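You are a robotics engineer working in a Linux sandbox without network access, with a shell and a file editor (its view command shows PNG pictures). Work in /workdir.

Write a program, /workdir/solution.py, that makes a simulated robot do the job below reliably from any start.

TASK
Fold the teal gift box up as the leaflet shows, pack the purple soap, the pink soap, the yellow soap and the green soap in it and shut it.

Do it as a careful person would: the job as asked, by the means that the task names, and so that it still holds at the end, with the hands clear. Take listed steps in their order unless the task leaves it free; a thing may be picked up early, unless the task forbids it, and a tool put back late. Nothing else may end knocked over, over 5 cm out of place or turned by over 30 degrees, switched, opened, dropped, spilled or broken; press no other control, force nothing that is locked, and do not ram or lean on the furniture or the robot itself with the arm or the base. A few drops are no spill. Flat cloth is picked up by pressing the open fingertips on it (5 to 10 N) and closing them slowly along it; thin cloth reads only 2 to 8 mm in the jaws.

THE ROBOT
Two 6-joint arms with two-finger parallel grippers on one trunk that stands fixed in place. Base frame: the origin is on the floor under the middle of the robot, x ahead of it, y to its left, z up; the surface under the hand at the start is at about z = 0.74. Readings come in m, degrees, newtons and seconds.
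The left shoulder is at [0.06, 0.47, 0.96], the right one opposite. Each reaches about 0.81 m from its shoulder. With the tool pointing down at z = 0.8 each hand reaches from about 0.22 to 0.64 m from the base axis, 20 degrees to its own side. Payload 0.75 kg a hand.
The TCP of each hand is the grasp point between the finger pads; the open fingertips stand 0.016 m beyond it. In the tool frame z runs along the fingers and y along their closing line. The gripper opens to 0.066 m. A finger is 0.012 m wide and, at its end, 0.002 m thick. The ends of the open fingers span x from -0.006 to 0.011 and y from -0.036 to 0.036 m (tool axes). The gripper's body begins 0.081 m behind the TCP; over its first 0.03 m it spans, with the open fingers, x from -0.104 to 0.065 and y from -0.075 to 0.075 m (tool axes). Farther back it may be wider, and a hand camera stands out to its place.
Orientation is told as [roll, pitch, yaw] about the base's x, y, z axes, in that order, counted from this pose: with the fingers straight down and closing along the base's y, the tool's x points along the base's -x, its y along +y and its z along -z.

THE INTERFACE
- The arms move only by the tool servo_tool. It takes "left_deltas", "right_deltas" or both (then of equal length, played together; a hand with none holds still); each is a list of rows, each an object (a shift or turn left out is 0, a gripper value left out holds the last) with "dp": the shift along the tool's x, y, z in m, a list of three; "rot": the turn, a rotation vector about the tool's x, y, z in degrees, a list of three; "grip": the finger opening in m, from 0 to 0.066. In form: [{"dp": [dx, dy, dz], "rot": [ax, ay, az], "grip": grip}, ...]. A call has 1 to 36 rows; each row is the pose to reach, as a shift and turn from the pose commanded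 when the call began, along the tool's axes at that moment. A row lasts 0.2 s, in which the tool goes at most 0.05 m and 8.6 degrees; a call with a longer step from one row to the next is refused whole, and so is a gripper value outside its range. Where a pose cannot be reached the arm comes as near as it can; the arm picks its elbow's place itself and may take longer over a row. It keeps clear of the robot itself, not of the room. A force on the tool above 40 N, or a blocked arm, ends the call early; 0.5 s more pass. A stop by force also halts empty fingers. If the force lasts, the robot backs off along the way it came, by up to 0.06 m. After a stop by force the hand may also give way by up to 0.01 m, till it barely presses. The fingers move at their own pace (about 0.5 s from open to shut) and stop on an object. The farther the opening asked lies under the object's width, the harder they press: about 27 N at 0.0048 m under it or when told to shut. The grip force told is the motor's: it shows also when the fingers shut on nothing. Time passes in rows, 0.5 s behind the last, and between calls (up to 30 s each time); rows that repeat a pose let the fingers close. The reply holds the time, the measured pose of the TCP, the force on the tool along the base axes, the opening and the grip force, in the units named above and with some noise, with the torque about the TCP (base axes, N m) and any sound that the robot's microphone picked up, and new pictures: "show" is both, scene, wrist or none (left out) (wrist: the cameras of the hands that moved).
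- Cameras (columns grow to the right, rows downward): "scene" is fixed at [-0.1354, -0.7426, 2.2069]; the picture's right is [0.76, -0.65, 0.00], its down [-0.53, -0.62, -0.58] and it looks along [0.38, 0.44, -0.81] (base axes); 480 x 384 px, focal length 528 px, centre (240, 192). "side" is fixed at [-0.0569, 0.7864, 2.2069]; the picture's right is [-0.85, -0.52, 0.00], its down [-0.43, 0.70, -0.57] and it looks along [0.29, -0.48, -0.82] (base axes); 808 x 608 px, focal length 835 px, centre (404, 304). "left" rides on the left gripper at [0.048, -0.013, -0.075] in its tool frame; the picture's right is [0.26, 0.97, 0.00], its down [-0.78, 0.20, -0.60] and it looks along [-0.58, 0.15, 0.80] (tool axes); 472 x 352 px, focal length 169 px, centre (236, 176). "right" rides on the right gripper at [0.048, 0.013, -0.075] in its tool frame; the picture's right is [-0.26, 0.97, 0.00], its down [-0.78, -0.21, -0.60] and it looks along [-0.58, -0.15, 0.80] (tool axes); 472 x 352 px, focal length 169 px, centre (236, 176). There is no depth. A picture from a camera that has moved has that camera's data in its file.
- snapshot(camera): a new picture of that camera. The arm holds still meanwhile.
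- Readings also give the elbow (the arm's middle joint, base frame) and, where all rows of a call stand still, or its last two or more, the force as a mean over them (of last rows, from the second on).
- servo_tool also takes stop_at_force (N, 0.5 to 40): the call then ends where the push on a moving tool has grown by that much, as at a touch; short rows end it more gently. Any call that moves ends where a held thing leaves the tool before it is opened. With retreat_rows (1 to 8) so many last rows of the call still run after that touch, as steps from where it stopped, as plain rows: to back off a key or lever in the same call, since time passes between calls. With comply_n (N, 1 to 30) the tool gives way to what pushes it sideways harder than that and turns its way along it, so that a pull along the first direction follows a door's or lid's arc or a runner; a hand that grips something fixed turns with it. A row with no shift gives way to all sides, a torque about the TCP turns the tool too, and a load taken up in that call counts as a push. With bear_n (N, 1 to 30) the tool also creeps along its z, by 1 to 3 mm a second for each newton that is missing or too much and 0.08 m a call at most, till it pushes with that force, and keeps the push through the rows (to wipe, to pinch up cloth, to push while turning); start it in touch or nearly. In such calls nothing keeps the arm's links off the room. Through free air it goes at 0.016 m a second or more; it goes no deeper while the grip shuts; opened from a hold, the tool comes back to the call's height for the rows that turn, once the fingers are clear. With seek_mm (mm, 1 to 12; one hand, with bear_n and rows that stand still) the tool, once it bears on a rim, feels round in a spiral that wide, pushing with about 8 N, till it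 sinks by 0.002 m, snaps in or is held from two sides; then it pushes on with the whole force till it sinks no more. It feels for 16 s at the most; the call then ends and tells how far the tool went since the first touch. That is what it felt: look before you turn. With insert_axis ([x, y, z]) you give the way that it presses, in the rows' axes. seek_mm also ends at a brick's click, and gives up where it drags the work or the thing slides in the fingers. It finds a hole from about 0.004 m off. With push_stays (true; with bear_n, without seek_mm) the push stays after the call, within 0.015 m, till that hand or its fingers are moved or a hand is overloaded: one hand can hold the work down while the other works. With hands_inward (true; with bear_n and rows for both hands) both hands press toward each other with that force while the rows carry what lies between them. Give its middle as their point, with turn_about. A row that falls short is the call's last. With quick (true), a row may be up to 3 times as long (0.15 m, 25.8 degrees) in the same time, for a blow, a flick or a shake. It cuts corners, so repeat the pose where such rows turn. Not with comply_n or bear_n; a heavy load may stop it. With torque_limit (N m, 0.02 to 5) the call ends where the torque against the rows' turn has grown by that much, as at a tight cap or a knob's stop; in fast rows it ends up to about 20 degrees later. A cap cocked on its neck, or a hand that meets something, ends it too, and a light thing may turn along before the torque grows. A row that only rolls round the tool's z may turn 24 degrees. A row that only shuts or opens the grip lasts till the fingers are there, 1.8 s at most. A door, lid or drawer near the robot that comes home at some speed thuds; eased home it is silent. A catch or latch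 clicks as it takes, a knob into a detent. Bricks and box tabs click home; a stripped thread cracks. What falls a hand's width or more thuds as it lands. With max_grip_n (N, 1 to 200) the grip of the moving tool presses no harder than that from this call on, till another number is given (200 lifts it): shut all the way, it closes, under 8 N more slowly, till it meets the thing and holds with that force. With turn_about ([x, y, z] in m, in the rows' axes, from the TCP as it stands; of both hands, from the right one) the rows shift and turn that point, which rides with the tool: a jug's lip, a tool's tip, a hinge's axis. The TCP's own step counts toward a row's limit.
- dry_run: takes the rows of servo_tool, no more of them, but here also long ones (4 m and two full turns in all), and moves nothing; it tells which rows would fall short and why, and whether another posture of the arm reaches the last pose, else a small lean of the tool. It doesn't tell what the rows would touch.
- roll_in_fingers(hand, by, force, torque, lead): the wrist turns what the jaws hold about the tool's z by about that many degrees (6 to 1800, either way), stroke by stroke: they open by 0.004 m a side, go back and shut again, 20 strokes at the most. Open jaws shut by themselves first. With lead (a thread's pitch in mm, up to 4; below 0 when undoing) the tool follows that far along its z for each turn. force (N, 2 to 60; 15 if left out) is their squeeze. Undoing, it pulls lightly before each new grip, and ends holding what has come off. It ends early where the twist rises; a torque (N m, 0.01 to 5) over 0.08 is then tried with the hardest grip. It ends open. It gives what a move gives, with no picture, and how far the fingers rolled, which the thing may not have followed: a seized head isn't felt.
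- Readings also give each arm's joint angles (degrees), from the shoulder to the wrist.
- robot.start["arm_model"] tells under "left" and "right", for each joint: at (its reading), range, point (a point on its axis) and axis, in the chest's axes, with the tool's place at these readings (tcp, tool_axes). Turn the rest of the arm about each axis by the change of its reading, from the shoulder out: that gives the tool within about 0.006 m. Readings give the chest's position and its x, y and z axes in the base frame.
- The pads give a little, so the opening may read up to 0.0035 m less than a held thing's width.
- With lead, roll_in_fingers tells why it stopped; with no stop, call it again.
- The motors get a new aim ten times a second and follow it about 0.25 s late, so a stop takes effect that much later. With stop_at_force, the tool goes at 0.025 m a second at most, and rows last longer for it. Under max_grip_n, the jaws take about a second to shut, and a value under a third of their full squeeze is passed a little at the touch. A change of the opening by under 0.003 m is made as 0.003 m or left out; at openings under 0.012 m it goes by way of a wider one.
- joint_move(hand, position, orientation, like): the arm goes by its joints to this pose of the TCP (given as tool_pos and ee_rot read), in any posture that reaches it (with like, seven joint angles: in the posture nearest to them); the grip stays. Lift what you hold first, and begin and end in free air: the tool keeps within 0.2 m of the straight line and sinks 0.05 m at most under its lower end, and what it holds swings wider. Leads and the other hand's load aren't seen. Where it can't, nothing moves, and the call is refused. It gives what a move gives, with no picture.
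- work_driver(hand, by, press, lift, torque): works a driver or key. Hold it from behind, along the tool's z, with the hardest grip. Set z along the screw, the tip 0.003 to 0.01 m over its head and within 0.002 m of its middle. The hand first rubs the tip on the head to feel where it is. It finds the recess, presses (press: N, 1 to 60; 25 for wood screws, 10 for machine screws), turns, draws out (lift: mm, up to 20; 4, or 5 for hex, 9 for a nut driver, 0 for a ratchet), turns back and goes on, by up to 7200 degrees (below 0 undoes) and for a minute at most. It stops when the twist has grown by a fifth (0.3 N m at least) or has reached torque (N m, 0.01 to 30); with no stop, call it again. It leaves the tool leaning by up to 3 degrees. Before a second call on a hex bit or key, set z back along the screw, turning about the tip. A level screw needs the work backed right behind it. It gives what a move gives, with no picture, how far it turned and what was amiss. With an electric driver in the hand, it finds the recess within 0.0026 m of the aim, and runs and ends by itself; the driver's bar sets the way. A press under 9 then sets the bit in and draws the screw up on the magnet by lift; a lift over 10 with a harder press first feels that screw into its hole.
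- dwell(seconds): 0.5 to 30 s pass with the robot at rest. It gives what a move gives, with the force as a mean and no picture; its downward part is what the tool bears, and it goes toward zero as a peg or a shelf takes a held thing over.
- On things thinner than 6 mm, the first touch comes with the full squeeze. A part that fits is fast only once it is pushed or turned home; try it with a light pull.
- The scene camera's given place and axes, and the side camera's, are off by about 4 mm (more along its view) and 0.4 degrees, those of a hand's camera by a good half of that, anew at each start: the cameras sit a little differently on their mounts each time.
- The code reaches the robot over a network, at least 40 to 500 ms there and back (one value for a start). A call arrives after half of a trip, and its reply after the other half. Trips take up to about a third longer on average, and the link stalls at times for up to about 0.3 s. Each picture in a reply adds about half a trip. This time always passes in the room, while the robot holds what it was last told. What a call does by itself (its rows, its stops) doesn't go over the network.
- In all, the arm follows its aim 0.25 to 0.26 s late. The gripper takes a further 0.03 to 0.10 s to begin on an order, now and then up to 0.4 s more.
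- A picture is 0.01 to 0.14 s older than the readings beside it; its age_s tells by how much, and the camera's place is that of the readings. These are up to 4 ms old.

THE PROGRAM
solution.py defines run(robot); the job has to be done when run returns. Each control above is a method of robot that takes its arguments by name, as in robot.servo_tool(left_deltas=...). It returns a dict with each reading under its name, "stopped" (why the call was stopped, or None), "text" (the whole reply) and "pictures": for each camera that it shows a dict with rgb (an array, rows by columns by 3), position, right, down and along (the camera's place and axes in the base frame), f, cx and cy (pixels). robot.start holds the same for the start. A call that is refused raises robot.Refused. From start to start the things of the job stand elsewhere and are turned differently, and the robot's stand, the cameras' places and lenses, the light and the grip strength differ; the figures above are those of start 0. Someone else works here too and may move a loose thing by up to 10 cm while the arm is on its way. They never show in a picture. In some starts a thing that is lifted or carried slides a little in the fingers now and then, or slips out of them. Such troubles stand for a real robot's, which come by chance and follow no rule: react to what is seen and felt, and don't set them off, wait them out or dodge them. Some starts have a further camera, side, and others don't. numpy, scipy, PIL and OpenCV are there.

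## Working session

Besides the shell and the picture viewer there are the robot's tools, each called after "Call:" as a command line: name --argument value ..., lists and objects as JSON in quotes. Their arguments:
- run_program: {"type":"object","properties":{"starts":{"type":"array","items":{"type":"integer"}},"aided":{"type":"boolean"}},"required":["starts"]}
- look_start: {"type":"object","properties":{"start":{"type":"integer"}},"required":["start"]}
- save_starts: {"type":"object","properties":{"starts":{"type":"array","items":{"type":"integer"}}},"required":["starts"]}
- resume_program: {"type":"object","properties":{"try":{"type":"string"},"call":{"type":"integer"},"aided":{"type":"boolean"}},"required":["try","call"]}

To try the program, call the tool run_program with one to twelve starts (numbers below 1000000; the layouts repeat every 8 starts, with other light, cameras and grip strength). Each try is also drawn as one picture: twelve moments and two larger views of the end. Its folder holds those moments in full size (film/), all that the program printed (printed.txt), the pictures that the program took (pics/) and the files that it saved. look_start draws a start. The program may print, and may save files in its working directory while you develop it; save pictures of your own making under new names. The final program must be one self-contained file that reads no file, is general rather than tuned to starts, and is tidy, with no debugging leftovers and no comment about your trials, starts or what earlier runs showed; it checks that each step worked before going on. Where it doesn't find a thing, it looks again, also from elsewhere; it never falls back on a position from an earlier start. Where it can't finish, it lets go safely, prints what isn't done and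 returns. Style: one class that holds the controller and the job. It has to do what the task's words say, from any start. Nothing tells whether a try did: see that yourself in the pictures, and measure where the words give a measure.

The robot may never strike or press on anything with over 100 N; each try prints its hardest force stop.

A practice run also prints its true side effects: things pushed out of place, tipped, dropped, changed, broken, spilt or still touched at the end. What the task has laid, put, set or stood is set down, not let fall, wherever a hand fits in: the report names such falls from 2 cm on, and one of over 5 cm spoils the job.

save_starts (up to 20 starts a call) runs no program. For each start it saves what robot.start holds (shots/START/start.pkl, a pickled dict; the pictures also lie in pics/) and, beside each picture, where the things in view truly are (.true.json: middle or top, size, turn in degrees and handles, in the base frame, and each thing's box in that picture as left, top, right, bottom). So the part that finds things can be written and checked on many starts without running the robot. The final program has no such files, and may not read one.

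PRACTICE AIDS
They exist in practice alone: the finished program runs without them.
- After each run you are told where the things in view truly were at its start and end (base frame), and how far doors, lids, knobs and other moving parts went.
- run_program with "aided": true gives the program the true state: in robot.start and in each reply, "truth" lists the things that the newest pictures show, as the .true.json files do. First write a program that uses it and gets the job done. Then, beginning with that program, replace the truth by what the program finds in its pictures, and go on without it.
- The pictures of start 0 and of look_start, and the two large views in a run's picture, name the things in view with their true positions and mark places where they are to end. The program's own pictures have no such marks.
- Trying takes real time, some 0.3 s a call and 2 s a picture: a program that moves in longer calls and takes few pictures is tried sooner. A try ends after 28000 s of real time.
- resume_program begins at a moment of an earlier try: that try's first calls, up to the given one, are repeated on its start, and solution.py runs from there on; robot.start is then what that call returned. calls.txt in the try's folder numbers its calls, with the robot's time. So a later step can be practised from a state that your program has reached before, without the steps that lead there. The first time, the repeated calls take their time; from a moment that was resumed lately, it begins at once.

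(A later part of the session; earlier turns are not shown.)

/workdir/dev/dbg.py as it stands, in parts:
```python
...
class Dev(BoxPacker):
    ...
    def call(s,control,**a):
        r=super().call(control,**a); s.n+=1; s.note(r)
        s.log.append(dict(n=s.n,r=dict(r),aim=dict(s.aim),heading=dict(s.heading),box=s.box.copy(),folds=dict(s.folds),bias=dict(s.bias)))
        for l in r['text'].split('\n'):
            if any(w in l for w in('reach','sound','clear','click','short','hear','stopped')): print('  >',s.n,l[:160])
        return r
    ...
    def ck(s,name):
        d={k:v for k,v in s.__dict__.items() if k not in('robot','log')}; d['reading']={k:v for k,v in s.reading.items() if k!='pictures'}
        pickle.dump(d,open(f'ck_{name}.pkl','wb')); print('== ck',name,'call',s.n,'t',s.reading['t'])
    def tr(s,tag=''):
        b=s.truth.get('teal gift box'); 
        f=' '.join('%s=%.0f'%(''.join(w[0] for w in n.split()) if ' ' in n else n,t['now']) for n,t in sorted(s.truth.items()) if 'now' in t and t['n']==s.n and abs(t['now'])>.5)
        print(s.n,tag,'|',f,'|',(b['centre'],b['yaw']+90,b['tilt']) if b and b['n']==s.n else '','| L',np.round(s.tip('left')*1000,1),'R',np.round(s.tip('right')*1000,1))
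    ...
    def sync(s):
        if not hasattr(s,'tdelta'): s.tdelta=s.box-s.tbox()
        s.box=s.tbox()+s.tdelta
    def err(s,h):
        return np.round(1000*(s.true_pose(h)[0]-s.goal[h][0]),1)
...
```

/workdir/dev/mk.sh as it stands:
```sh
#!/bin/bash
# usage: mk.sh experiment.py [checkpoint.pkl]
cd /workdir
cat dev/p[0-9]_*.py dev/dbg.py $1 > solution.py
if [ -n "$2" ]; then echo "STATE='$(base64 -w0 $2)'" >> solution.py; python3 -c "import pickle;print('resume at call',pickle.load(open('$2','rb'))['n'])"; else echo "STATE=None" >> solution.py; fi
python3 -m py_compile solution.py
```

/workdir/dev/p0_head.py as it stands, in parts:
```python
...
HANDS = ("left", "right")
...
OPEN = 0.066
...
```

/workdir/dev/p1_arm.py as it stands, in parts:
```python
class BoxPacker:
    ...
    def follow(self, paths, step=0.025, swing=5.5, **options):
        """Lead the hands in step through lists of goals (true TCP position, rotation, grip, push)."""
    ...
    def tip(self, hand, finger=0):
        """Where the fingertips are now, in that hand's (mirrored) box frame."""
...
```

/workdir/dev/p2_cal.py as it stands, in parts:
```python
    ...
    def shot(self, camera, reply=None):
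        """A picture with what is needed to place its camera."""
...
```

Call:
resume_program --try "012_start5" --call 19 --aided true

```text
start 5: the program ran to its end; ended at 89 s after 18 calls; force stops 1, the hardest at 40 N; side effects: gift is still touched; gift left side is still touched; gift left front ear is still touched; picture: runs/013_start5/film.png
truly, at the start (base frame, m): teal gift box middle [0.403, 0.03, 0.741], turned -87.0 degrees; purple soap middle [0.4, 0.305, 0.749], turned -98.0 degrees; teal gift box inside top [0.404, 0.03, 0.743], turned -87.0 degrees; pink soap middle [0.583, 0.272, 0.749], turned -66.0 degrees; yellow soap middle [0.308, -0.215, 0.749], turned -73.0 degrees; green soap middle [0.587, -0.198, 0.749], turned -85.0 degrees; teal gift box right front ear middle [0.329, -0.106, 0.741], turned to 0.0 degrees (shut 90.0, open 0.0); teal gift box right side middle [0.41, -0.102, 0.741], turned to 0.0 degrees (shut 90.0, open 0.0); teal gift box left side middle [0.395, 0.162, 0.741], turned to 0.0 degrees (shut 90.0, open 0.0); teal gift box left front ear middle [0.314, 0.157, 0.741], turned to 0.0 degrees (shut 90.0, open 0.0); teal gift box front wall middle [0.323, 0.025, 0.741], turned to -0.0 degrees (shut 90.0, open 0.0); teal gift box wall top middle [0.299, 0.024, 0.741], turned to -0.0 degrees (shut 90.0, open 0.0); teal gift box left back ear middle [0.474, 0.166, 0.741], turned to 0.0 degrees (shut 90.0, open 0.0); teal gift box right back ear middle [0.489, -0.097, 0.741], turned to 0.0 degrees (shut 90.0, open 0.0); teal gift box inner wall middle [0.276, 0.023, 0.741], turned to -0.0 degrees (shut 90.0, open 0.0); teal gift box back wall middle [0.482, 0.034, 0.741], turned to -0.0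 degrees (shut 90.0, open 0.0)
truly, at the end (base frame, m): teal gift box middle [0.268, 0.005, 0.744], turned -90.0 degrees; purple soap middle [0.4, 0.305, 0.749], turned -98.0 degrees; teal gift box inside top [0.27, 0.005, 0.745], turned -90.0 degrees; pink soap middle [0.583, 0.272, 0.749], turned -66.0 degrees; yellow soap middle [0.308, -0.215, 0.749], turned -73.0 degrees; green soap middle [0.587, -0.198, 0.749], turned -85.0 degrees; teal gift box left side middle [0.267, 0.122, 0.766], turned to 73.9 degrees (shut 90.0, open 0.0); teal gift box left front ear middle [0.187, 0.13, 0.761], turned to -21.1 degrees (shut 90.0, open 0.0); teal gift box back wall middle [0.348, 0.006, 0.745], turned to 0.1 degrees (shut 90.0, open 0.0); teal gift box front wall middle [0.189, 0.004, 0.742], turned to -1.0 degrees (shut 90.0, open 0.0); teal gift box left back ear middle [0.346, 0.122, 0.767], turned to 0.1 degrees (shut 90.0, open 0.0); teal gift box wall top middle [0.165, 0.004, 0.741], turned to 0.0 degrees (shut 90.0, open 0.0); teal gift box right side middle [0.269, -0.127, 0.742], turned to 1.2 degrees (shut 90.0, open 0.0); teal gift box lid middle [0.423, 0.006, 0.747], turned to -0.0 degrees (shut 90.0, open 0.0); teal gift box inner wall middle [0.141, 0.004, 0.74], turned to 0.0 degrees (shut 90.0, open 0.0); teal gift box right back ear middle [0.348, -0.126, 0.744], turned to 0.1 degrees (shut 90.0, open 0.0)
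truly, parts that move: teal gift box right front ear turns from 90 (shut) to 0 (open) degrees: 0 at the start, 0 to 0 on the way, 0 at the end; teal gift box right side turns from 90 (shut) to 0 (open) degrees: 0 at the start, 0 to 1.2 on the way, 1.2 at the end; teal gift box left side turns from 90 (shut) to 0 (open) degrees: 0 at the start, 0 to 90.8 on the way, 73.9 at the end; teal gift box left front ear turns from 90 (shut) to 0 (open) degrees: 0 at the start, -36.2 to 0 on the way, -21.1 at the end; teal gift box front wall turns from 90 (shut) to 0 (open) degrees: -0 at the start, -1 to -0 on the way, -1 at the end; teal gift box wall top turns from 90 (shut) to 0 (open) degrees: -0 at the start, -0 to -0 on the way, 0 at the end; teal gift box left back ear turns from 90 (shut) to 0 (open) degrees: 0 at the start, 0 to 0.1 on the way, 0.1 at the end; teal gift box right back ear turns from 90 (shut) to 0 (open) degrees: 0 at the start, 0 to 0.1 on the way, 0.1 at the end
21 hold | front=-1 | ([0.266, 0.005, 0.741], 1.0, 0) | L [-33.  180.3 -10.5] R [17.1  0.6  4.4]
23 under | front=-1 | ([0.266, 0.005, 0.741], 1.0, 0) | L [-33.  152.7 -10.5] R [17.4  1.3  4.4]
24 to 20 | front=-1 ls=18 | ([0.267, 0.003, 0.741], 1.0, 0) | L [-32.2 149.3   1.8] R [18.3  2.8  4.5]
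[ 0.7  8.1 -6.1]
25    back | front=-1 ls=5 | ([0.267, 0.002, 0.741], 1.0, 0) | L [-32.1 150.6  -7.2] R [18.4  3.1  4.5]
26 to 40 | front=-1 ls=36 | ([0.267, 0.002, 0.741], 1.0, 0) | L [-32.  143.8  13.7] R [18.5  3.2  4.5]
[ 1.   6.7 -3.9]
27    back | front=-1 ls=5 | ([0.267, 0.002, 0.741], 1.0, 0) | L [-31.8 150.6  -6.7] R [18.6  3.3  4.3]
28 to 60 | front=-1 ls=53 | ([0.267, 0.002, 0.741], 1.0, 0) | L [-31.8 134.7  23. ] R [18.6  3.4  4.3]
[ 1.2  4.7 -2.4]
29    back | front=-1 ls=16 | ([0.267, 0.002, 0.741], 1.0, 0) | L [-31.8 149.    0.3] R [18.7  3.5  4.3]
30 to 90 | front=-1 lfe=-20 ls=74 | ([0.267, 0.002, 0.741], 1.0, 0) | L [-31.2 121.9  28.8] R [18.7  3.7  4.3]
[ 1.7  6.4 -2.6]
33    back | front=-1 lfe=-8 ls=44 | ([0.267, 0.002, 0.741], 1.0, 0) | L [-31.4 138.8  17.3] R [18.8  3.7  4.3]
34 to 110 | front=-1 lfe=-31 ls=84 | ([0.267, 0.002, 0.742], 1.0, 0) | L [-29.6 115.7  26. ] R [18.9  3.9  4.2]
[ 3.2 10.6 -4.8]
35    back | front=-1 lfe=-13 ls=57 | ([0.268, 0.001, 0.741], 1.0, 0) | L [-31.9 132.1  24.8] R [19.1  4.   4.2]
36 to 130 | front=-1 lfe=-36 ls=91 | ([0.268, 0.001, 0.742], 1.0, 0) | L [-26.6 111.5  20.2] R [19.4  4.4  4.2]
[ 6.2 16.  -6.6]
  > 37 stopped in row 7 (left hand): the force on the tool passed its limit at 40 N (the readings are from after the stop); the commanded pose is now the measured one
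Traceback (most recent call last):
  File "solution.py", line 621, in run
    try: main(s)
         ~~~~^^^
  File "solution.py", line 637, in main
    s.follow({'left':[at(a) for a in np.arange(top,last-1,-10)]},step=.01); s.tr('   back')
    ~~~~~~~~^^^^^^^^^^^^^^^^^^^^^^^^^^^^^^^^^^^^^^^^^^^^^^^^^^^^^^^^^^^^^^
  File "solution.py", line 304, in follow
    return self.play(tracks, **options)
           ~~~~~~~~~^^^^^^^^^^^^^^^^^^^
  File "solution.py", line 261, in play
    raise Trouble("the arm was stopped: " + str(reply["stopped"] or "out of reach"))
<run_path>.Trouble: the arm was stopped: stopped in row 7 (left hand): the force on the tool passed its limit at 40 N (the readings are from after the stop); the commanded pose is now the measured one
```

```bash
cd /workdir; ls runs/013_start5/pics runs/013_start5/film; python3 -c "
import pickle
d=pickle.load(open('runs/013_start5/log.pkl','rb'))
for l in d['log']:
    r=l['r']
    if 'left_contact_force' in r: print(l['n'],r['left_contact_force'],r['left_moment'],r['left_ee_rot'],r['left_joint angles'])
"
```

```text
runs/013_start5/film:
00_40s.png
01_45s.png
02_51s.png
03_51s.png
04_58s.png
05_64s.png
06_70s.png
07_76s.png
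08_82s.png
09_82s.png
10_89s.png
11_89s.png

runs/013_start5/pics:
034_left.json
034_left.png
046_left.json
046_left.png
047_side.json
047_side.png
20 [2.2, -3.1, 4.4] [0.32, -0.12, -0.06] [-44.9, -1.0, -14.1] [31.7, 24.5, 0.0, 143.2, 95.8, 42.3, -73.9]
21 [-3.2, 2.5, 5.8] [0.28, -0.06, -0.07] [-44.8, -0.7, -14.2] [33.7, 32.0, 0.0, 140.4, 102.5, 42.7, -80.4]
23 [-11.4, 23.7, 22.2] [-0.11, -0.13, 0.31] [-45.0, -0.1, -13.8] [38.4, 32.8, 0.0, 136.9, 104.3, 41.6, -76.0]
24 [3.4, 2.9, -14.9] [-0.01, 0.02, 0.12] [-44.0, 0.0, -13.6] [39.3, 29.6, 0.0, 136.9, 101.4, 39.7, -70.9]
25 [-5.1, 13.4, 8.2] [0.32, -0.15, -0.03] [-44.0, -0.2, -13.6] [39.2, 31.5, 0.0, 136.7, 103.3, 40.0, -73.6]
26 [-0.6, 6.7, -9.2] [0.23, -0.13, -0.04] [-44.2, -0.3, -13.8] [40.2, 27.3, 0.0, 136.7, 99.4, 39.1, -67.5]
27 [-5.3, 13.0, 8.8] [0.3, -0.12, -0.12] [-44.0, 0.0, -13.9] [39.1, 31.5, 0.0, 136.4, 102.3, 40.1, -72.9]
28 [-0.9, 5.2, -10.8] [-0.28, 0.18, 0.03] [-44.6, -0.6, -14.2] [41.3, 25.9, 0.0, 135.8, 97.9, 38.8, -64.5]
29 [-6.5, 10.7, 8.8] [0.3, -0.16, -0.09] [-44.4, -0.3, -13.9] [39.2, 30.2, 0.0, 136.8, 101.8, 40.2, -72.0]
30 [-5.2, 10.1, -0.1] [-0.24, 0.21, -0.05] [-44.4, -0.7, -14.1] [43.2, 25.3, 0.0, 134.0, 96.8, 37.7, -60.9]
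33 [2.3, -1.0, 5.0] [0.27, -0.16, -0.01] [-44.7, -0.7, -14.2] [40.6, 27.0, 0.0, 136.2, 99.1, 39.4, -67.0]
34 [-4.3, 16.9, 6.4] [-0.13, 0.12, -0.29] [-43.7, -0.3, -13.7] [44.2, 26.0, 0.0, 132.6, 96.2, 36.7, -58.8]
35 [1.9, -2.3, 3.7] [0.3, -0.18, 0.01] [-44.7, -0.9, -14.2] [41.7, 25.6, 0.0, 135.6, 98.2, 38.7, -64.5]
36 [-7.2, 24.2, 10.7] [-0.03, 0.18, -0.33] [-43.4, -0.2, -13.4] [44.5, 27.4, 0.0, 131.4, 96.6, 36.2, -58.6]
37 [2.1, -2.5, -0.1] [-0.25, 0.06, -0.08] [-43.8, -0.6, -12.7] [43.2, 26.3, 0.0, 133.5, 98.2, 36.8, -61.3]
```

View /workdir/runs/013_start5/film.png

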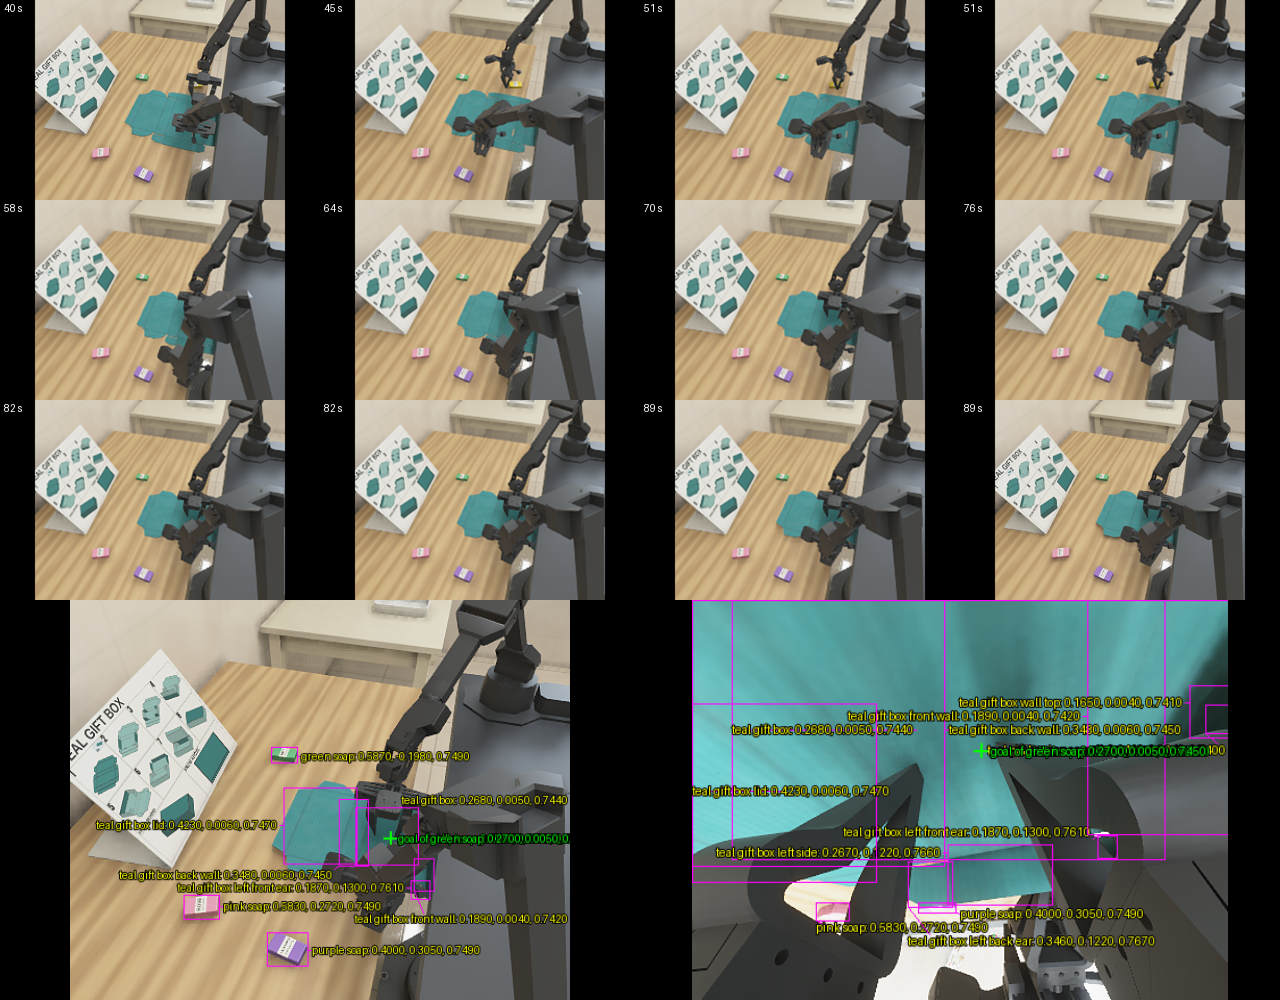

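```bash
cd /workdir; cat > dev/e7.py <<'EOF'
def main(s):
    P=s.pose; s.sync(); x=.02
    def both(*a,**k): return s.follow({h:[P(h,*p[0],**p[1]) for p in a] for h in HANDS},**k)
    def G(y,z,lean=10,push=(0,0,0),grip=None): return (((x,y,z),0,lean),dict(finger=1,push=push,grip=grip))
    def at(a,f=0,lean=10,r=.0414,dz=0): a=np.radians(a); return G(.1114+r*np.cos(a)+.0015*np.sin(a),r*np.sin(a)+.0015*(1-np.cos(a))+dz,lean,(0,-f,0))
    both(G(.165,.03,grip=.045),free=True)
    both(G(.160,0),G(.160,0,push=(0,0,-1.5)),G(.1528,0,push=(0,0,-1.5)),G(.1528,0,push=(0,-3,-1.5)),step=.01); s.tr('press')
    both(at(0,3),at(10,3),at(20,3),step=.01); s.tr('20')
    both(at(30,2),at(45,1),step=.01); s.tr('45')
    s.shot('left')
    both(at(45,0),G(.16,.025),step=.01); s.tr('off')
    for top in (70,90,110,130):
        now=s.truth['left side']['now']
        if now<10: break
        A=np.linspace(now,top,6); lean=lambda a:10+max(a-70,0)*.5
        dz=lambda a:-.012
        both(at(now-10,lean=lean(now),r=.048,dz=-.008),*[at(a,0,lean(a),dz=dz(a)) for a in A],step=.01); s.tr('to %d'%top); print(s.err('left'))
        both(*[at(a,0,lean(a),dz=dz(a)) for a in np.linspace(top,top-50,4)],G(.165,.02),step=.01); s.tr('   off')
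    s.call('dwell',seconds=20); s.tr('wait')
    s.ck('a')
EOF
dev/mk.sh dev/e7.py runs/011_start5/ck_slid.pkl
```

```text
resume at call 15
```

Call:
resume_program --try "011_start5" --call 15 --aided true

```text
start 5: the program ran to its end; ended at 74 s after 7 calls; force stops 0; side effects: none; picture: runs/014_start5/film.png
truly, at the start (base frame, m): teal gift box middle [0.403, 0.03, 0.741], turned -87.0 degrees; purple soap middle [0.4, 0.305, 0.749], turned -98.0 degrees; teal gift box inside top [0.404, 0.03, 0.743], turned -87.0 degrees; pink soap middle [0.583, 0.272, 0.749], turned -66.0 degrees; yellow soap middle [0.308, -0.215, 0.749], turned -73.0 degrees; green soap middle [0.587, -0.198, 0.749], turned -85.0 degrees; teal gift box right front ear middle [0.329, -0.106, 0.741], turned to 0.0 degrees (shut 90.0, open 0.0); teal gift box right side middle [0.41, -0.102, 0.741], turned to 0.0 degrees (shut 90.0, open 0.0); teal gift box left side middle [0.395, 0.162, 0.741], turned to 0.0 degrees (shut 90.0, open 0.0); teal gift box left front ear middle [0.314, 0.157, 0.741], turned to 0.0 degrees (shut 90.0, open 0.0); teal gift box front wall middle [0.323, 0.025, 0.741], turned to -0.0 degrees (shut 90.0, open 0.0); teal gift box wall top middle [0.299, 0.024, 0.741], turned to -0.0 degrees (shut 90.0, open 0.0); teal gift box left back ear middle [0.474, 0.166, 0.741], turned to 0.0 degrees (shut 90.0, open 0.0); teal gift box right back ear middle [0.489, -0.097, 0.741], turned to 0.0 degrees (shut 90.0, open 0.0); teal gift box inner wall middle [0.276, 0.023, 0.741], turned to -0.0 degrees (shut 90.0, open 0.0); teal gift box back wall middle [0.482, 0.034, 0.741], turned to -0.0 degrees (shut 90.0, open 0.0)
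truly, at the end (base frame, m): teal gift box middle [0.319, 0.011, 0.742], turned -90.0 degrees; purple soap middle [0.4, 0.305, 0.749], turned -98.0 degrees; teal gift box inside top [0.321, 0.011, 0.743], turned -90.0 degrees; pink soap middle [0.583, 0.272, 0.749], turned -66.0 degrees; yellow soap middle [0.308, -0.215, 0.749], turned -73.0 degrees; green soap middle [0.587, -0.198, 0.749], turned -85.0 degrees; teal gift box right side middle [0.32, -0.121, 0.742], turned to -0.0 degrees (shut 90.0, open 0.0); teal gift box left side middle [0.318, 0.143, 0.742], turned to 0.1 degrees (shut 90.0, open 0.0); teal gift box right back ear middle [0.399, -0.12, 0.742], turned to 0.1 degrees (shut 90.0, open 0.0); teal gift box left back ear middle [0.397, 0.144, 0.742], turned to 0.1 degrees (shut 90.0, open 0.0); teal gift box right front ear middle [0.238, -0.121, 0.742], turned to 0.0 degrees (shut 90.0, open 0.0); teal gift box left front ear middle [0.237, 0.143, 0.742], turned to 0.0 degrees (shut 90.0, open 0.0); teal gift box right lid wing middle [0.476, -0.11, 0.742], turned to 0.0 degrees (shut 90.0, open 0.0); teal gift box left lid wing middle [0.475, 0.134, 0.742], turned to 0.0 degrees (shut 90.0, open 0.0); teal gift box back wall middle [0.399, 0.012, 0.742], turned to 0.1 degrees (shut 90.0, open 0.0); teal gift box front wall middle [0.239, 0.011, 0.741], turned to -1.0 degrees (shut 90.0, open 0.0)
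truly, parts that move: teal gift box right front ear turns from 90 (shut) to 0 (open) degrees: 0 at the start, 0 to 0 on the way, 0 at the end; teal gift box right side turns from 90 (shut) to 0 (open) degrees: 0 at the start, 0 to 0 on the way, -0 at the end; teal gift box left side turns from 90 (shut) to 0 (open) degrees: 0 at the start, 0 to 0.1 on the way, 0.1 at the end; teal gift box left front ear turns from 90 (shut) to 0 (open) degrees: 0 at the start, 0 to 0 on the way, 0 at the end; teal gift box front wall turns from 90 (shut) to 0 (open) degrees: -0 at the start, -1 to -0 on the way, -1 at the end; teal gift box wall top turns from 90 (shut) to 0 (open) degrees: -0 at the start, -0 to -0 on the way, 0 at the end; teal gift box left back ear turns from 90 (shut) to 0 (open) degrees: 0 at the start, 0 to 0.1 on the way, 0.1 at the end; teal gift box right back ear turns from 90 (shut) to 0 (open) degrees: 0 at the start, 0 to 0.1 on the way, 0.1 at the end
17 press | front=-1 | ([0.319, 0.009, 0.742], 0.0, 0) | L [ 20.5 130.1   4.5] R [ 20.  129.6   4.9]
18 20 | front=-1 | ([0.319, 0.011, 0.742], 0.0, 0) | L [ 14.9 121.1  18.9] R [ 15.2 120.7  18.4]
19 45 | front=-1 | ([0.319, 0.011, 0.742], 0.0, 0) | L [ 18.9 118.1  33.6] R [ 19.4 116.9  34.6]
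21 off | front=-1 | ([0.319, 0.011, 0.742], 0.0, 0) | L [ 19.9 139.2  28.2] R [ 20.4 137.2  27.8]
22 wait | front=-1 | ([0.319, 0.011, 0.742], 0.0, 0) | L [ 20.2 139.2  30.4] R [ 20.2 137.5  30.2]
== ck a call 22 t 73.8
```

```bash
cd /workdir; cat > dev/e7.py <<'EOF'
def main(s):
    P=s.pose; x=.02
    def both(*a,**k): return s.follow({h:[P(h,*p[0],**p[1]) for p in a] for h in HANDS},**k)
    for lean,fin,F in((20,0,3),(20,0,6),(45,0,3),(45,0,6),(10,1,6),(45,1,3),(45,1,6)):
        s.sync(); e=.1528+(.002 if fin==0 else 0)
        def G(y,z,push=(0,0,0),grip=None): return (((x,y,z),0,lean),dict(finger=fin,push=push,grip=grip))
        both(G(.163,.02,grip=.03*fin),free=True)
        both(G(.158,0),G(.158,0,push=(0,0,-3)),G(e,0,push=(0,0,-3)),G(e,0,push=(0,-F,-2)),step=.01); print('--',lean,fin,F,1000*s.tip('left',fin),1000*s.tip('right',fin))
        for z in (.004,.008):
            both(G(e,z,push=(0,-F,0)),step=.001); b=s.truth; print(z,b['left side']['now'],b['right side']['now'],b['teal gift box']['centre'][2],b['left side']['centre'][2],1000*s.tip('left',fin),1000*s.tip('right',fin))
        both(G(e,.008),G(.163,.012),step=.01)
    s.ck('a')
EOF
dev/mk.sh dev/e7.py runs/011_start5/ck_slid.pkl
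```

```text
resume at call 15
```

Call:
resume_program --try "011_start5" --call 15 --aided true

```text
start 5: the program ran to its end; ended at 118 s after 35 calls; force stops 0; side effects: none; picture: runs/015_start5/film.png
truly, at the start (base frame, m): teal gift box middle [0.403, 0.03, 0.741], turned -87.0 degrees; purple soap middle [0.4, 0.305, 0.749], turned -98.0 degrees; teal gift box inside top [0.404, 0.03, 0.743], turned -87.0 degrees; pink soap middle [0.583, 0.272, 0.749], turned -66.0 degrees; yellow soap middle [0.308, -0.215, 0.749], turned -73.0 degrees; green soap middle [0.587, -0.198, 0.749], turned -85.0 degrees; teal gift box right front ear middle [0.329, -0.106, 0.741], turned to 0.0 degrees (shut 90.0, open 0.0); teal gift box right side middle [0.41, -0.102, 0.741], turned to 0.0 degrees (shut 90.0, open 0.0); teal gift box left side middle [0.395, 0.162, 0.741], turned to 0.0 degrees (shut 90.0, open 0.0); teal gift box left front ear middle [0.314, 0.157, 0.741], turned to 0.0 degrees (shut 90.0, open 0.0); teal gift box front wall middle [0.323, 0.025, 0.741], turned to -0.0 degrees (shut 90.0, open 0.0); teal gift box wall top middle [0.299, 0.024, 0.741], turned to -0.0 degrees (shut 90.0, open 0.0); teal gift box left back ear middle [0.474, 0.166, 0.741], turned to 0.0 degrees (shut 90.0, open 0.0); teal gift box right back ear middle [0.489, -0.097, 0.741], turned to 0.0 degrees (shut 90.0, open 0.0); teal gift box inner wall middle [0.276, 0.023, 0.741], turned to -0.0 degrees (shut 90.0, open 0.0); teal gift box back wall middle [0.482, 0.034, 0.741], turned to -0.0 degrees (shut 90.0, open 0.0)
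truly, at the end (base frame, m): teal gift box middle [0.314, 0.014, 0.742], turned -91.0 degrees; purple soap middle [0.4, 0.305, 0.749], turned -98.0 degrees; teal gift box inside top [0.315, 0.014, 0.743], turned -91.0 degrees; pink soap middle [0.583, 0.272, 0.749], turned -66.0 degrees; yellow soap middle [0.308, -0.215, 0.749], turned -73.0 degrees; green soap middle [0.587, -0.198, 0.749], turned -85.0 degrees; teal gift box left side middle [0.315, 0.146, 0.742], turned to 1.2 degrees (shut 90.0, open 0.0); teal gift box right side middle [0.312, -0.118, 0.742], turned to 1.2 degrees (shut 90.0, open 0.0); teal gift box left back ear middle [0.394, 0.145, 0.742], turned to 0.1 degrees (shut 90.0, open 0.0); teal gift box right back ear middle [0.391, -0.119, 0.742], turned to 0.1 degrees (shut 90.0, open 0.0); teal gift box right front ear middle [0.231, -0.117, 0.742], turned to -0.1 degrees (shut 90.0, open 0.0); teal gift box left front ear middle [0.234, 0.147, 0.742], turned to 0.1 degrees (shut 90.0, open 0.0); teal gift box left lid wing middle [0.472, 0.134, 0.742], turned to 0.1 degrees (shut 90.0, open 0.0); teal gift box right lid wing middle [0.469, -0.11, 0.742], turned to 0.0 degrees (shut 90.0, open 0.0); teal gift box back wall middle [0.393, 0.013, 0.742], turned to -0.0 degrees (shut 90.0, open 0.0); teal gift box front wall middle [0.234, 0.015, 0.741], turned to -0.5 degrees (shut 90.0, open 0.0)
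truly, parts that move: teal gift box right front ear turns from 90 (shut) to 0 (open) degrees: 0 at the start, -0.1 to 0 on the way, -0.1 at the end; teal gift box right side turns from 90 (shut) to 0 (open) degrees: 0 at the start, -0.1 to 2.2 on the way, 1.2 at the end; teal gift box left side turns from 90 (shut) to 0 (open) degrees: 0 at the start, -0.4 to 2.4 on the way, 1.2 at the end; teal gift box left front ear turns from 90 (shut) to 0 (open) degrees: 0 at the start, 0 to 0.2 on the way, 0.1 at the end; teal gift box front wall turns from 90 (shut) to 0 (open) degrees: -0 at the start, -1 to -0 on the way, -0.5 at the end; teal gift box wall top turns from 90 (shut) to 0 (open) degrees: -0 at the start, -0 to -0 on the way, 0 at the end; teal gift box left back ear turns from 90 (shut) to 0 (open) degrees: 0 at the start, 0 to 0.1 on the way, 0.1 at the end; teal gift box right back ear turns from 90 (shut) to 0 (open) degrees: 0 at the start, 0 to 0.1 on the way, 0.1 at the end
-- 20 0 3 [ 19.6554 154.6128   0.5635] [ 17.9056 153.047    0.646 ]
0.004 -0.1 -0.0 0.742 0.742 [ 15.8377 147.6327   5.6327] [ 15.3326 147.1427   5.0008]
0.008 -0.1 -0.0 0.742 0.742 [ 17.3247 146.324   10.4882] [ 16.968  145.6282  10.8372]
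-- 20 0 6 [ 19.4549 153.9258   1.0745] [ 18.9409 153.1212   1.7437]
0.004 -0.4 -0.0 0.742 0.742 [ 10.7366 140.5991   6.8723] [  8.8981 139.0879   7.4818]
0.008 -0.4 -0.0 0.742 0.742 [ 11.7696 139.4046  11.8288] [ 10.4356 138.807   11.9212]
-- 45 0 3 [ 18.5096 153.7922   1.0187] [ 18.3894 153.7581   1.2911]
0.004 0.4 -0.1 0.742 0.742 [ 15.0378 147.0813   7.2591] [ 12.5592 146.4369   6.5532]
0.008 0.4 -0.1 0.742 0.742 [ 13.3843 147.4033   9.678 ] [ 13.1884 146.7341   9.9108]
-- 45 0 6 [ 19.5196 153.8535   1.0561] [ 18.4413 153.3977   1.5816]
0.004 -0.1 0.1 0.742 0.742 [  7.6232 139.8211   7.9267] [  6.3507 140.0285   8.4184]
0.008 -0.1 0.1 0.742 0.742 [  7.4839 139.5959  11.8614] [  6.656  139.7587  12.1841]
-- 10 1 6 [ 17.1376 151.9813   0.5086] [ 18.287  152.3687   1.323 ]
0.004 -0.1 0.1 0.743 0.743 [ 16.5664 152.2039   1.2377] [ 18.3494 152.2775   2.2783]
0.008 -0.1 0.1 0.746 0.747 [ 17.7139 152.0887   5.1361] [ 18.281  152.4852   4.7425]
-- 45 1 3 [ 18.8928 152.7184   1.0391] [ 19.6358 152.78     2.4423]
0.004 0.5 0.2 0.742 0.742 [ 18.8787 152.5225   3.5551] [ 19.6092 152.5338   3.3377]
0.008 0.8 0.7 0.746 0.746 [ 18.7326 152.3763   7.0227] [ 18.1866 152.4698   7.7261]
-- 45 1 6 [ 20.115  153.1535   1.5151] [ 17.9926 151.9584   1.9328]
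0.004 0.5 0.6 0.742 0.742 [ 18.0122 153.4882   2.7344] [ 16.8729 151.4695   2.7067]
0.008 2.4 2.2 0.744 0.745 [ 17.6474 152.6958   6.451 ] [ 16.7265 152.1114   7.0874]
== ck a call 50 t 117.9
```

```bash
cd /workdir; cat > dev/e7.py <<'EOF'
def main(s):
    P=s.pose; x=.03; s.sync(); e=.1528
    def both(*a,**k): return s.follow({h:[P(h,*p[0],**p[1]) for p in a] for h in HANDS},**k)
    def G(y,z,push=(0,0,0),grip=None,lean=20): return (((x,y,z),0,lean),dict(finger=1,push=push,grip=grip))
    def at(a,f=0,r=.0414,dz=0,lean=20): a=np.radians(a); return G(.1114+r*np.cos(a)+.0015*np.sin(a),r*np.sin(a)+.0015*(1-np.cos(a))+dz,(0,-f,0),lean=lean)
    def pr(tag): b=s.truth; print(tag,b['left side']['now'],b['right side']['now'],b['teal gift box']['centre'],b['teal gift box']['tilt'],np.round(1000*s.tip('left',1),1),np.round(1000*s.tip('right',1),1))
    both(G(.163,.02,grip=.035),free=True)
    both(G(.158,0),G(.158,0,push=(0,0,-3)),G(e,0,push=(0,0,-3)),G(e,0,push=(0,-6,-2)),step=.01); pr('in')
    both(at(10,6),step=.001); pr(10)
    both(at(20,6),step=.002); pr(20)
    both(at(30,6),step=.002); pr(30)
    both(at(30,8),step=.002); pr('30 8')
    if s.truth['left side']['now']<15: both(at(30,10),step=.002); pr('30 10')
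    if s.truth['left side']['now']<15: both(at(30,12),step=.002); pr('30 12')
    both(at(45,5),step=.004); pr(45)
    both(at(60,3),step=.004); pr(60)
    s.shot('left'); s.shot('side')
    both(at(50,0),at(40,0),at(30,0),G(.17,.025),step=.01); pr('off')
    s.ck('a')
EOF
dev/mk.sh dev/e7.py runs/011_start5/ck_slid.pkl
```

```text
resume at call 15
```

Call:
resume_program --try "011_start5" --call 15 --aided true

```text
start 5: the program ran to its end; ended at 66 s after 13 calls; force stops 0; side effects: none; picture: runs/016_start5/film.png
truly, at the start (base frame, m): teal gift box middle [0.403, 0.03, 0.741], turned -87.0 degrees; purple soap middle [0.4, 0.305, 0.749], turned -98.0 degrees; teal gift box inside top [0.404, 0.03, 0.743], turned -87.0 degrees; pink soap middle [0.583, 0.272, 0.749], turned -66.0 degrees; yellow soap middle [0.308, -0.215, 0.749], turned -73.0 degrees; green soap middle [0.587, -0.198, 0.749], turned -85.0 degrees; teal gift box right front ear middle [0.329, -0.106, 0.741], turned to 0.0 degrees (shut 90.0, open 0.0); teal gift box right side middle [0.41, -0.102, 0.741], turned to 0.0 degrees (shut 90.0, open 0.0); teal gift box left side middle [0.395, 0.162, 0.741], turned to 0.0 degrees (shut 90.0, open 0.0); teal gift box left front ear middle [0.314, 0.157, 0.741], turned to 0.0 degrees (shut 90.0, open 0.0); teal gift box front wall middle [0.323, 0.025, 0.741], turned to -0.0 degrees (shut 90.0, open 0.0); teal gift box wall top middle [0.299, 0.024, 0.741], turned to -0.0 degrees (shut 90.0, open 0.0); teal gift box left back ear middle [0.474, 0.166, 0.741], turned to 0.0 degrees (shut 90.0, open 0.0); teal gift box right back ear middle [0.489, -0.097, 0.741], turned to 0.0 degrees (shut 90.0, open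 0.0); teal gift box inner wall middle [0.276, 0.023, 0.741], turned to -0.0 degrees (shut 90.0, open 0.0); teal gift box back wall middle [0.482, 0.034, 0.741], turned to -0.0 degrees (shut 90.0, open 0.0)
truly, at the end (base frame, m): teal gift box middle [0.32, 0.011, 0.742], turned -90.0 degrees; purple soap middle [0.4, 0.305, 0.749], turned -98.0 degrees; teal gift box inside top [0.322, 0.011, 0.743], turned -90.0 degrees; pink soap middle [0.583, 0.272, 0.749], turned -66.0 degrees; yellow soap middle [0.308, -0.215, 0.749], turned -73.0 degrees; green soap middle [0.587, -0.198, 0.749], turned -85.0 degrees; teal gift box left side middle [0.32, 0.144, 0.742], turned to -0.2 degrees (shut 90.0, open 0.0); teal gift box right side middle [0.321, -0.121, 0.742], turned to -0.2 degrees (shut 90.0, open 0.0); teal gift box right back ear middle [0.4, -0.12, 0.742], turned to 0.3 degrees (shut 90.0, open 0.0); teal gift box left back ear middle [0.399, 0.143, 0.742], turned to 0.2 degrees (shut 90.0, open 0.0); teal gift box left front ear middle [0.239, 0.143, 0.742], turned to 0.1 degrees (shut 90.0, open 0.0); teal gift box right front ear middle [0.239, -0.121, 0.742], turned to -0.0 degrees (shut 90.0, open 0.0); teal gift box right lid wing middle [0.477, -0.11, 0.742], turned to 0.0 degrees (shut 90.0, open 0.0); teal gift box left lid wing middle [0.477, 0.134, 0.742], turned to 0.9 degrees (shut 90.0, open 0.0); teal gift box back wall middle [0.4, 0.012, 0.742], turned to -0.0 degrees (shut 90.0, open 0.0); teal gift box front wall middle [0.241, 0.011, 0.741], turned to -1.0 degrees (shut 90.0, open 0.0)
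truly, parts that move: teal gift box right front ear turns from 90 (shut) to 0 (open) degrees: 0 at the start, 0 to 0 on the way, -0 at the end; teal gift box right side turns from 90 (shut) to 0 (open) degrees: 0 at the start, -0.2 to 7.6 on the way, -0.2 at the end; teal gift box left side turns from 90 (shut) to 0 (open) degrees: 0 at the start, -0.2 to 3.9 on the way, -0.2 at the end; teal gift box left front ear turns from 90 (shut) to 0 (open) degrees: 0 at the start, 0 to 0.1 on the way, 0.1 at the end; teal gift box front wall turns from 90 (shut) to 0 (open) degrees: -0 at the start, -1 to -0 on the way, -1 at the end; teal gift box wall top turns from 90 (shut) to 0 (open) degrees: -0 at the start, -0 to -0 on the way, 0 at the end; teal gift box left back ear turns from 90 (shut) to 0 (open) degrees: 0 at the start, 0 to 0.2 on the way, 0.2 at the end; teal gift box right back ear turns from 90 (shut) to 0 (open) degrees: 0 at the start, 0 to 0.3 on the way, 0.3 at the end
in 0.0 0.0 [0.32, 0.009, 0.742] 0 [ 28.3 151.8   0.9] [ 29.5 152.7   1.8]
10 0.0 0.6 [0.318, 0.01, 0.745] 1 [ 26.9 152.4   4.5] [ 26.9 151.8   4.7]
20 0.0 1.0 [0.319, 0.009, 0.751] 1 [ 27.8 152.   11.6] [ 27.5 152.   10.8]
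30 3.9 7.6 [0.32, 0.01, 0.752] 1 [ 28.7 152.5  15.7] [ 28.9 151.1  16.2]
30 8 -0.2 -0.2 [0.32, 0.011, 0.742] 0 [ 17.5 130.4  24.5] [ 17.7 129.9  24.2]
30 10 -0.2 -0.2 [0.32, 0.011, 0.742] 0 [ 13.  122.5  26.2] [ 12.8 120.9  26.2]
30 12 -0.2 -0.2 [0.32, 0.011, 0.742] 0 [ 10.3 118.   27.7] [  9.3 114.4  28.2]
45 -0.2 -0.2 [0.32, 0.011, 0.742] 0 [ 22.7 130.   31.8] [ 20.2 127.8  32.1]
60 -0.2 -0.2 [0.32, 0.011, 0.742] 0 [ 25.4 126.1  37.8] [ 24.2 125.6  37.5]
off -0.2 -0.2 [0.32, 0.011, 0.742] 0 [ 30.9 169.6  25.6] [ 29.3 168.3  24.9]
== ck a call 28 t 65.6
```

View /workdir/runs/013_start5/pics/046_left.png

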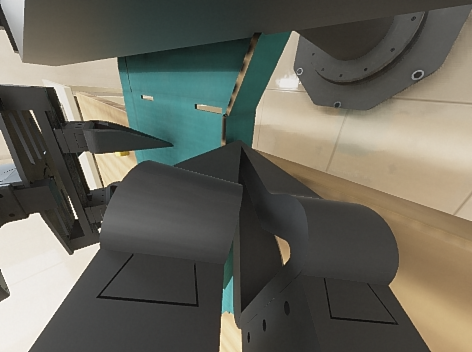

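View /workdir/runs/013_start5/pics/047_side.png

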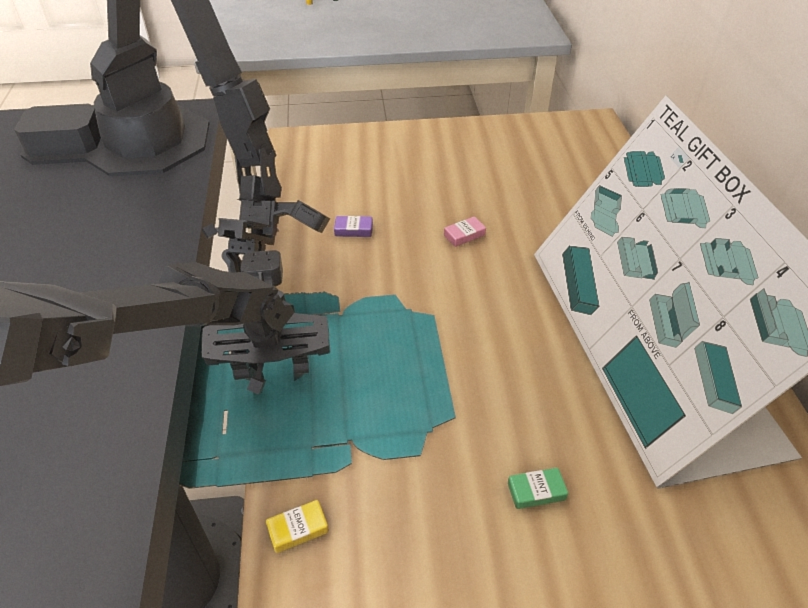

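```bash
cd /workdir
cat > dev/e8.py <<'EOF'
def main(s):
    P=s.pose; s.sync()
    s.follow({h:[P(h,(.03,.165,.03),0,15,grip=0)] for h in HANDS},free=True)
    s.follow({h:[P(h,(.03,.162,.0),0,15),P(h,(.03,.162,.0),0,15,push=(0,0,-1.5)),P(h,(.03,.1548,.0),0,15,push=(0,0,-1.5)),P(h,(.03,.1548,.0),0,15,push=(0,-3,-1))] for h in HANDS},step=.01)
    s.box=np.array([.287,0,s.box[2],0])
    s.follow({h:[P(h,(.03,.1548,.0),0,15,push=(0,-3,-1))] for h in HANDS},step=.015)
    s.follow({h:[P(h,(.03,.1548,.0),0,15),P(h,(.03,.165,.005),0,15),P(h,(.03,.165,.04),0,15)] for h in HANDS}); s.tr('up')
    s.sync(); print(s.box)
    x=-.062; T=78
    F=lambda x,y,z,**k:P('left',(x,y,z),T-90,45,T,finger=1,**k)
    s.follow({'right':[P('right',(.0,.0,.04),-90,25,grip=.04)],'left':[F(x,.18,.02,grip=OPEN)]},free=True)
    s.follow({'right':[P('right',(.0,.0,.004),-90,25),P('right',(.0,.0,.004),-90,25,push=(0,0,-8))],'left':[F(x,.17,-.012)]}); s.tr('hold')
    s.ck('hold')
    def pr(tag): b=s.truth; print(tag,b['left side']['now'],b['left front ear']['now'],b['teal gift box']['centre'],'tip',np.round(1000*s.tip('left',1),1),'err',s.err('left'),'R',np.round(1000*s.tip('right'),1))
    s.follow({'left':[F(x,.143,-.012)]},step=.01); pr('under')
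    s.follow({'left':[F(x,.141,.003)]},step=.005); pr('lift')
    s.follow({'left':[F(-.01,.141,.003)]},step=.01); pr('along')
    s.shot('left')
    def at(a,r=.03):
        a=np.radians(a); return F(-.01,.1114+r*np.cos(a)+.003*np.sin(a),max(.002,.0015+r*np.sin(a)-.003*np.cos(a)))
    last=10
    for top in (40,60,90,110,130):
        s.follow({'left':[at(a) for a in np.arange(last,top+1,10)]},step=.01); pr('to %d'%top)
        last=max(top-70,0)
        s.follow({'left':[at(a) for a in np.arange(top,last-1,-10)]},step=.01); pr('   back')
    s.call('dwell',seconds=20); pr('wait')
    s.ck('a')
EOF
dev/mk.sh dev/e8.py runs/011_start5/ck_slid.pkl
```

```text
resume at call 15
```

Call:
resume_program --try "011_start5" --call 15 --aided true

```text
start 5: the program ran to its end; ended at 64 s after 9 calls; force stops 1, the hardest at 40 N; side effects: gift is still touched; gift left front ear is still touched; picture: runs/017_start5/film.png
truly, at the start (base frame, m): teal gift box middle [0.403, 0.03, 0.741], turned -87.0 degrees; purple soap middle [0.4, 0.305, 0.749], turned -98.0 degrees; teal gift box inside top [0.404, 0.03, 0.743], turned -87.0 degrees; pink soap middle [0.583, 0.272, 0.749], turned -66.0 degrees; yellow soap middle [0.308, -0.215, 0.749], turned -73.0 degrees; green soap middle [0.587, -0.198, 0.749], turned -85.0 degrees; teal gift box right front ear middle [0.329, -0.106, 0.741], turned to 0.0 degrees (shut 90.0, open 0.0); teal gift box right side middle [0.41, -0.102, 0.741], turned to 0.0 degrees (shut 90.0, open 0.0); teal gift box left side middle [0.395, 0.162, 0.741], turned to 0.0 degrees (shut 90.0, open 0.0); teal gift box left front ear middle [0.314, 0.157, 0.741], turned to 0.0 degrees (shut 90.0, open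 0.0); teal gift box front wall middle [0.323, 0.025, 0.741], turned to -0.0 degrees (shut 90.0, open 0.0); teal gift box wall top middle [0.299, 0.024, 0.741], turned to -0.0 degrees (shut 90.0, open 0.0); teal gift box left back ear middle [0.474, 0.166, 0.741], turned to 0.0 degrees (shut 90.0, open 0.0); teal gift box right back ear middle [0.489, -0.097, 0.741], turned to 0.0 degrees (shut 90.0, open 0.0); teal gift box inner wall middle [0.276, 0.023, 0.741], turned to -0.0 degrees (shut 90.0, open 0.0); teal gift box back wall middle [0.482, 0.034, 0.741], turned to -0.0 degrees (shut 90.0, open 0.0)
truly, at the end (base frame, m): teal gift box middle [0.3, 0.003, 0.741], turned -93.0 degrees; purple soap middle [0.4, 0.305, 0.749], turned -98.0 degrees; teal gift box inside top [0.301, 0.003, 0.743], turned -93.0 degrees; pink soap middle [0.583, 0.272, 0.749], turned -66.0 degrees; yellow soap middle [0.308, -0.215, 0.749], turned -73.0 degrees; green soap middle [0.587, -0.198, 0.749], turned -85.0 degrees; teal gift box left front ear middle [0.224, 0.138, 0.746], turned to 3.4 degrees (shut 90.0, open 0.0); teal gift box left side middle [0.306, 0.135, 0.745], turned to 9.7 degrees (shut 90.0, open 0.0); teal gift box front wall middle [0.22, 0.007, 0.741], turned to -1.0 degrees (shut 90.0, open 0.0); teal gift box back wall middle [0.379, -0.001, 0.742], turned to 0.0 degrees (shut 90.0, open 0.0); teal gift box wall top middle [0.196, 0.008, 0.741], turned to 0.0 degrees (shut 90.0, open 0.0); teal gift box right side middle [0.294, -0.129, 0.742], turned to 0.1 degrees (shut 90.0, open 0.0); teal gift box inner wall middle [0.173, 0.009, 0.74], turned to 0.0 degrees (shut 90.0, open 0.0); teal gift box left back ear middle [0.385, 0.131, 0.745], turned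 to 0.1 degrees (shut 90.0, open 0.0); teal gift box right front ear middle [0.212, -0.125, 0.742], turned to 0.0 degrees (shut 90.0, open 0.0); teal gift box right back ear middle [0.373, -0.132, 0.742], turned to 0.1 degrees (shut 90.0, open 0.0)
truly, parts that move: teal gift box right front ear turns from 90 (shut) to 0 (open) degrees: 0 at the start, 0 to 0 on the way, 0 at the end; teal gift box right side turns from 90 (shut) to 0 (open) degrees: 0 at the start, 0 to 0.1 on the way, 0.1 at the end; teal gift box left side turns from 90 (shut) to 0 (open) degrees: 0 at the start, 0 to 12.6 on the way, 9.7 at the end; teal gift box left front ear turns from 90 (shut) to 0 (open) degrees: 0 at the start, 0 to 3.4 on the way, 3.4 at the end; teal gift box front wall turns from 90 (shut) to 0 (open) degrees: -0 at the start, -1 to -0 on the way, -1 at the end; teal gift box wall top turns from 90 (shut) to 0 (open) degrees: -0 at the start, -0 to -0 on the way, 0 at the end; teal gift box left back ear turns from 90 (shut) to 0 (open) degrees: 0 at the start, 0 to 0.1 on the way, 0.1 at the end; teal gift box right back ear turns from 90 (shut) to 0 (open) degrees: 0 at the start, 0 to 0.1 on the way, 0.1 at the end
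19 up | front=-1 | ([0.294, 0.005, 0.742], 0.0, 0) | L [ 31.4 164.9  40.2] R [ 31.6 164.8  40.9]
[ 0.2891 -0.0002  0.7409 -0.1789]
21 hold | front=-1 | ([0.294, 0.006, 0.741], 0.0, 0) | L [-66.6 148.6  13. ] R [1.2 0.9 5.4]
== ck hold call 21 t 58.3
under 0.0 0.0 [0.294, 0.006, 0.741] tip [-63.9 146.9 -11.1] err [-0.4  3.9  0.5] R [1.2 0.9 5.4]
lift 12.6 0.3 [0.294, 0.006, 0.741] tip [-63.  145.   -0.5] err [-0.9  3.6 -3.7] R [1.1 1.  5.4]
  > 24 stopped in row 7 (left hand): the force on the tool passed its limit at 40 N (the readings are from after the stop); the commanded pose is now the measured one
Traceback (most recent call last):
  File "solution.py", line 621, in run
    try: main(s)
         ~~~~^^^
  File "solution.py", line 640, in main
    s.follow({'left':[F(-.01,.141,.003)]},step=.01); pr('along')
    ~~~~~~~~^^^^^^^^^^^^^^^^^^^^^^^^^^^^^^^^^^^^^^^
  File "solution.py", line 304, in follow
    return self.play(tracks, **options)
           ~~~~~~~~~^^^^^^^^^^^^^^^^^^^
  File "solution.py", line 261, in play
    raise Trouble("the arm was stopped: " + str(reply["stopped"] or "out of reach"))
<run_path>.Trouble: the arm was stopped: stopped in row 7 (left hand): the force on the tool passed its limit at 40 N (the readings are from after the stop); the commanded pose is now the measured one
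```

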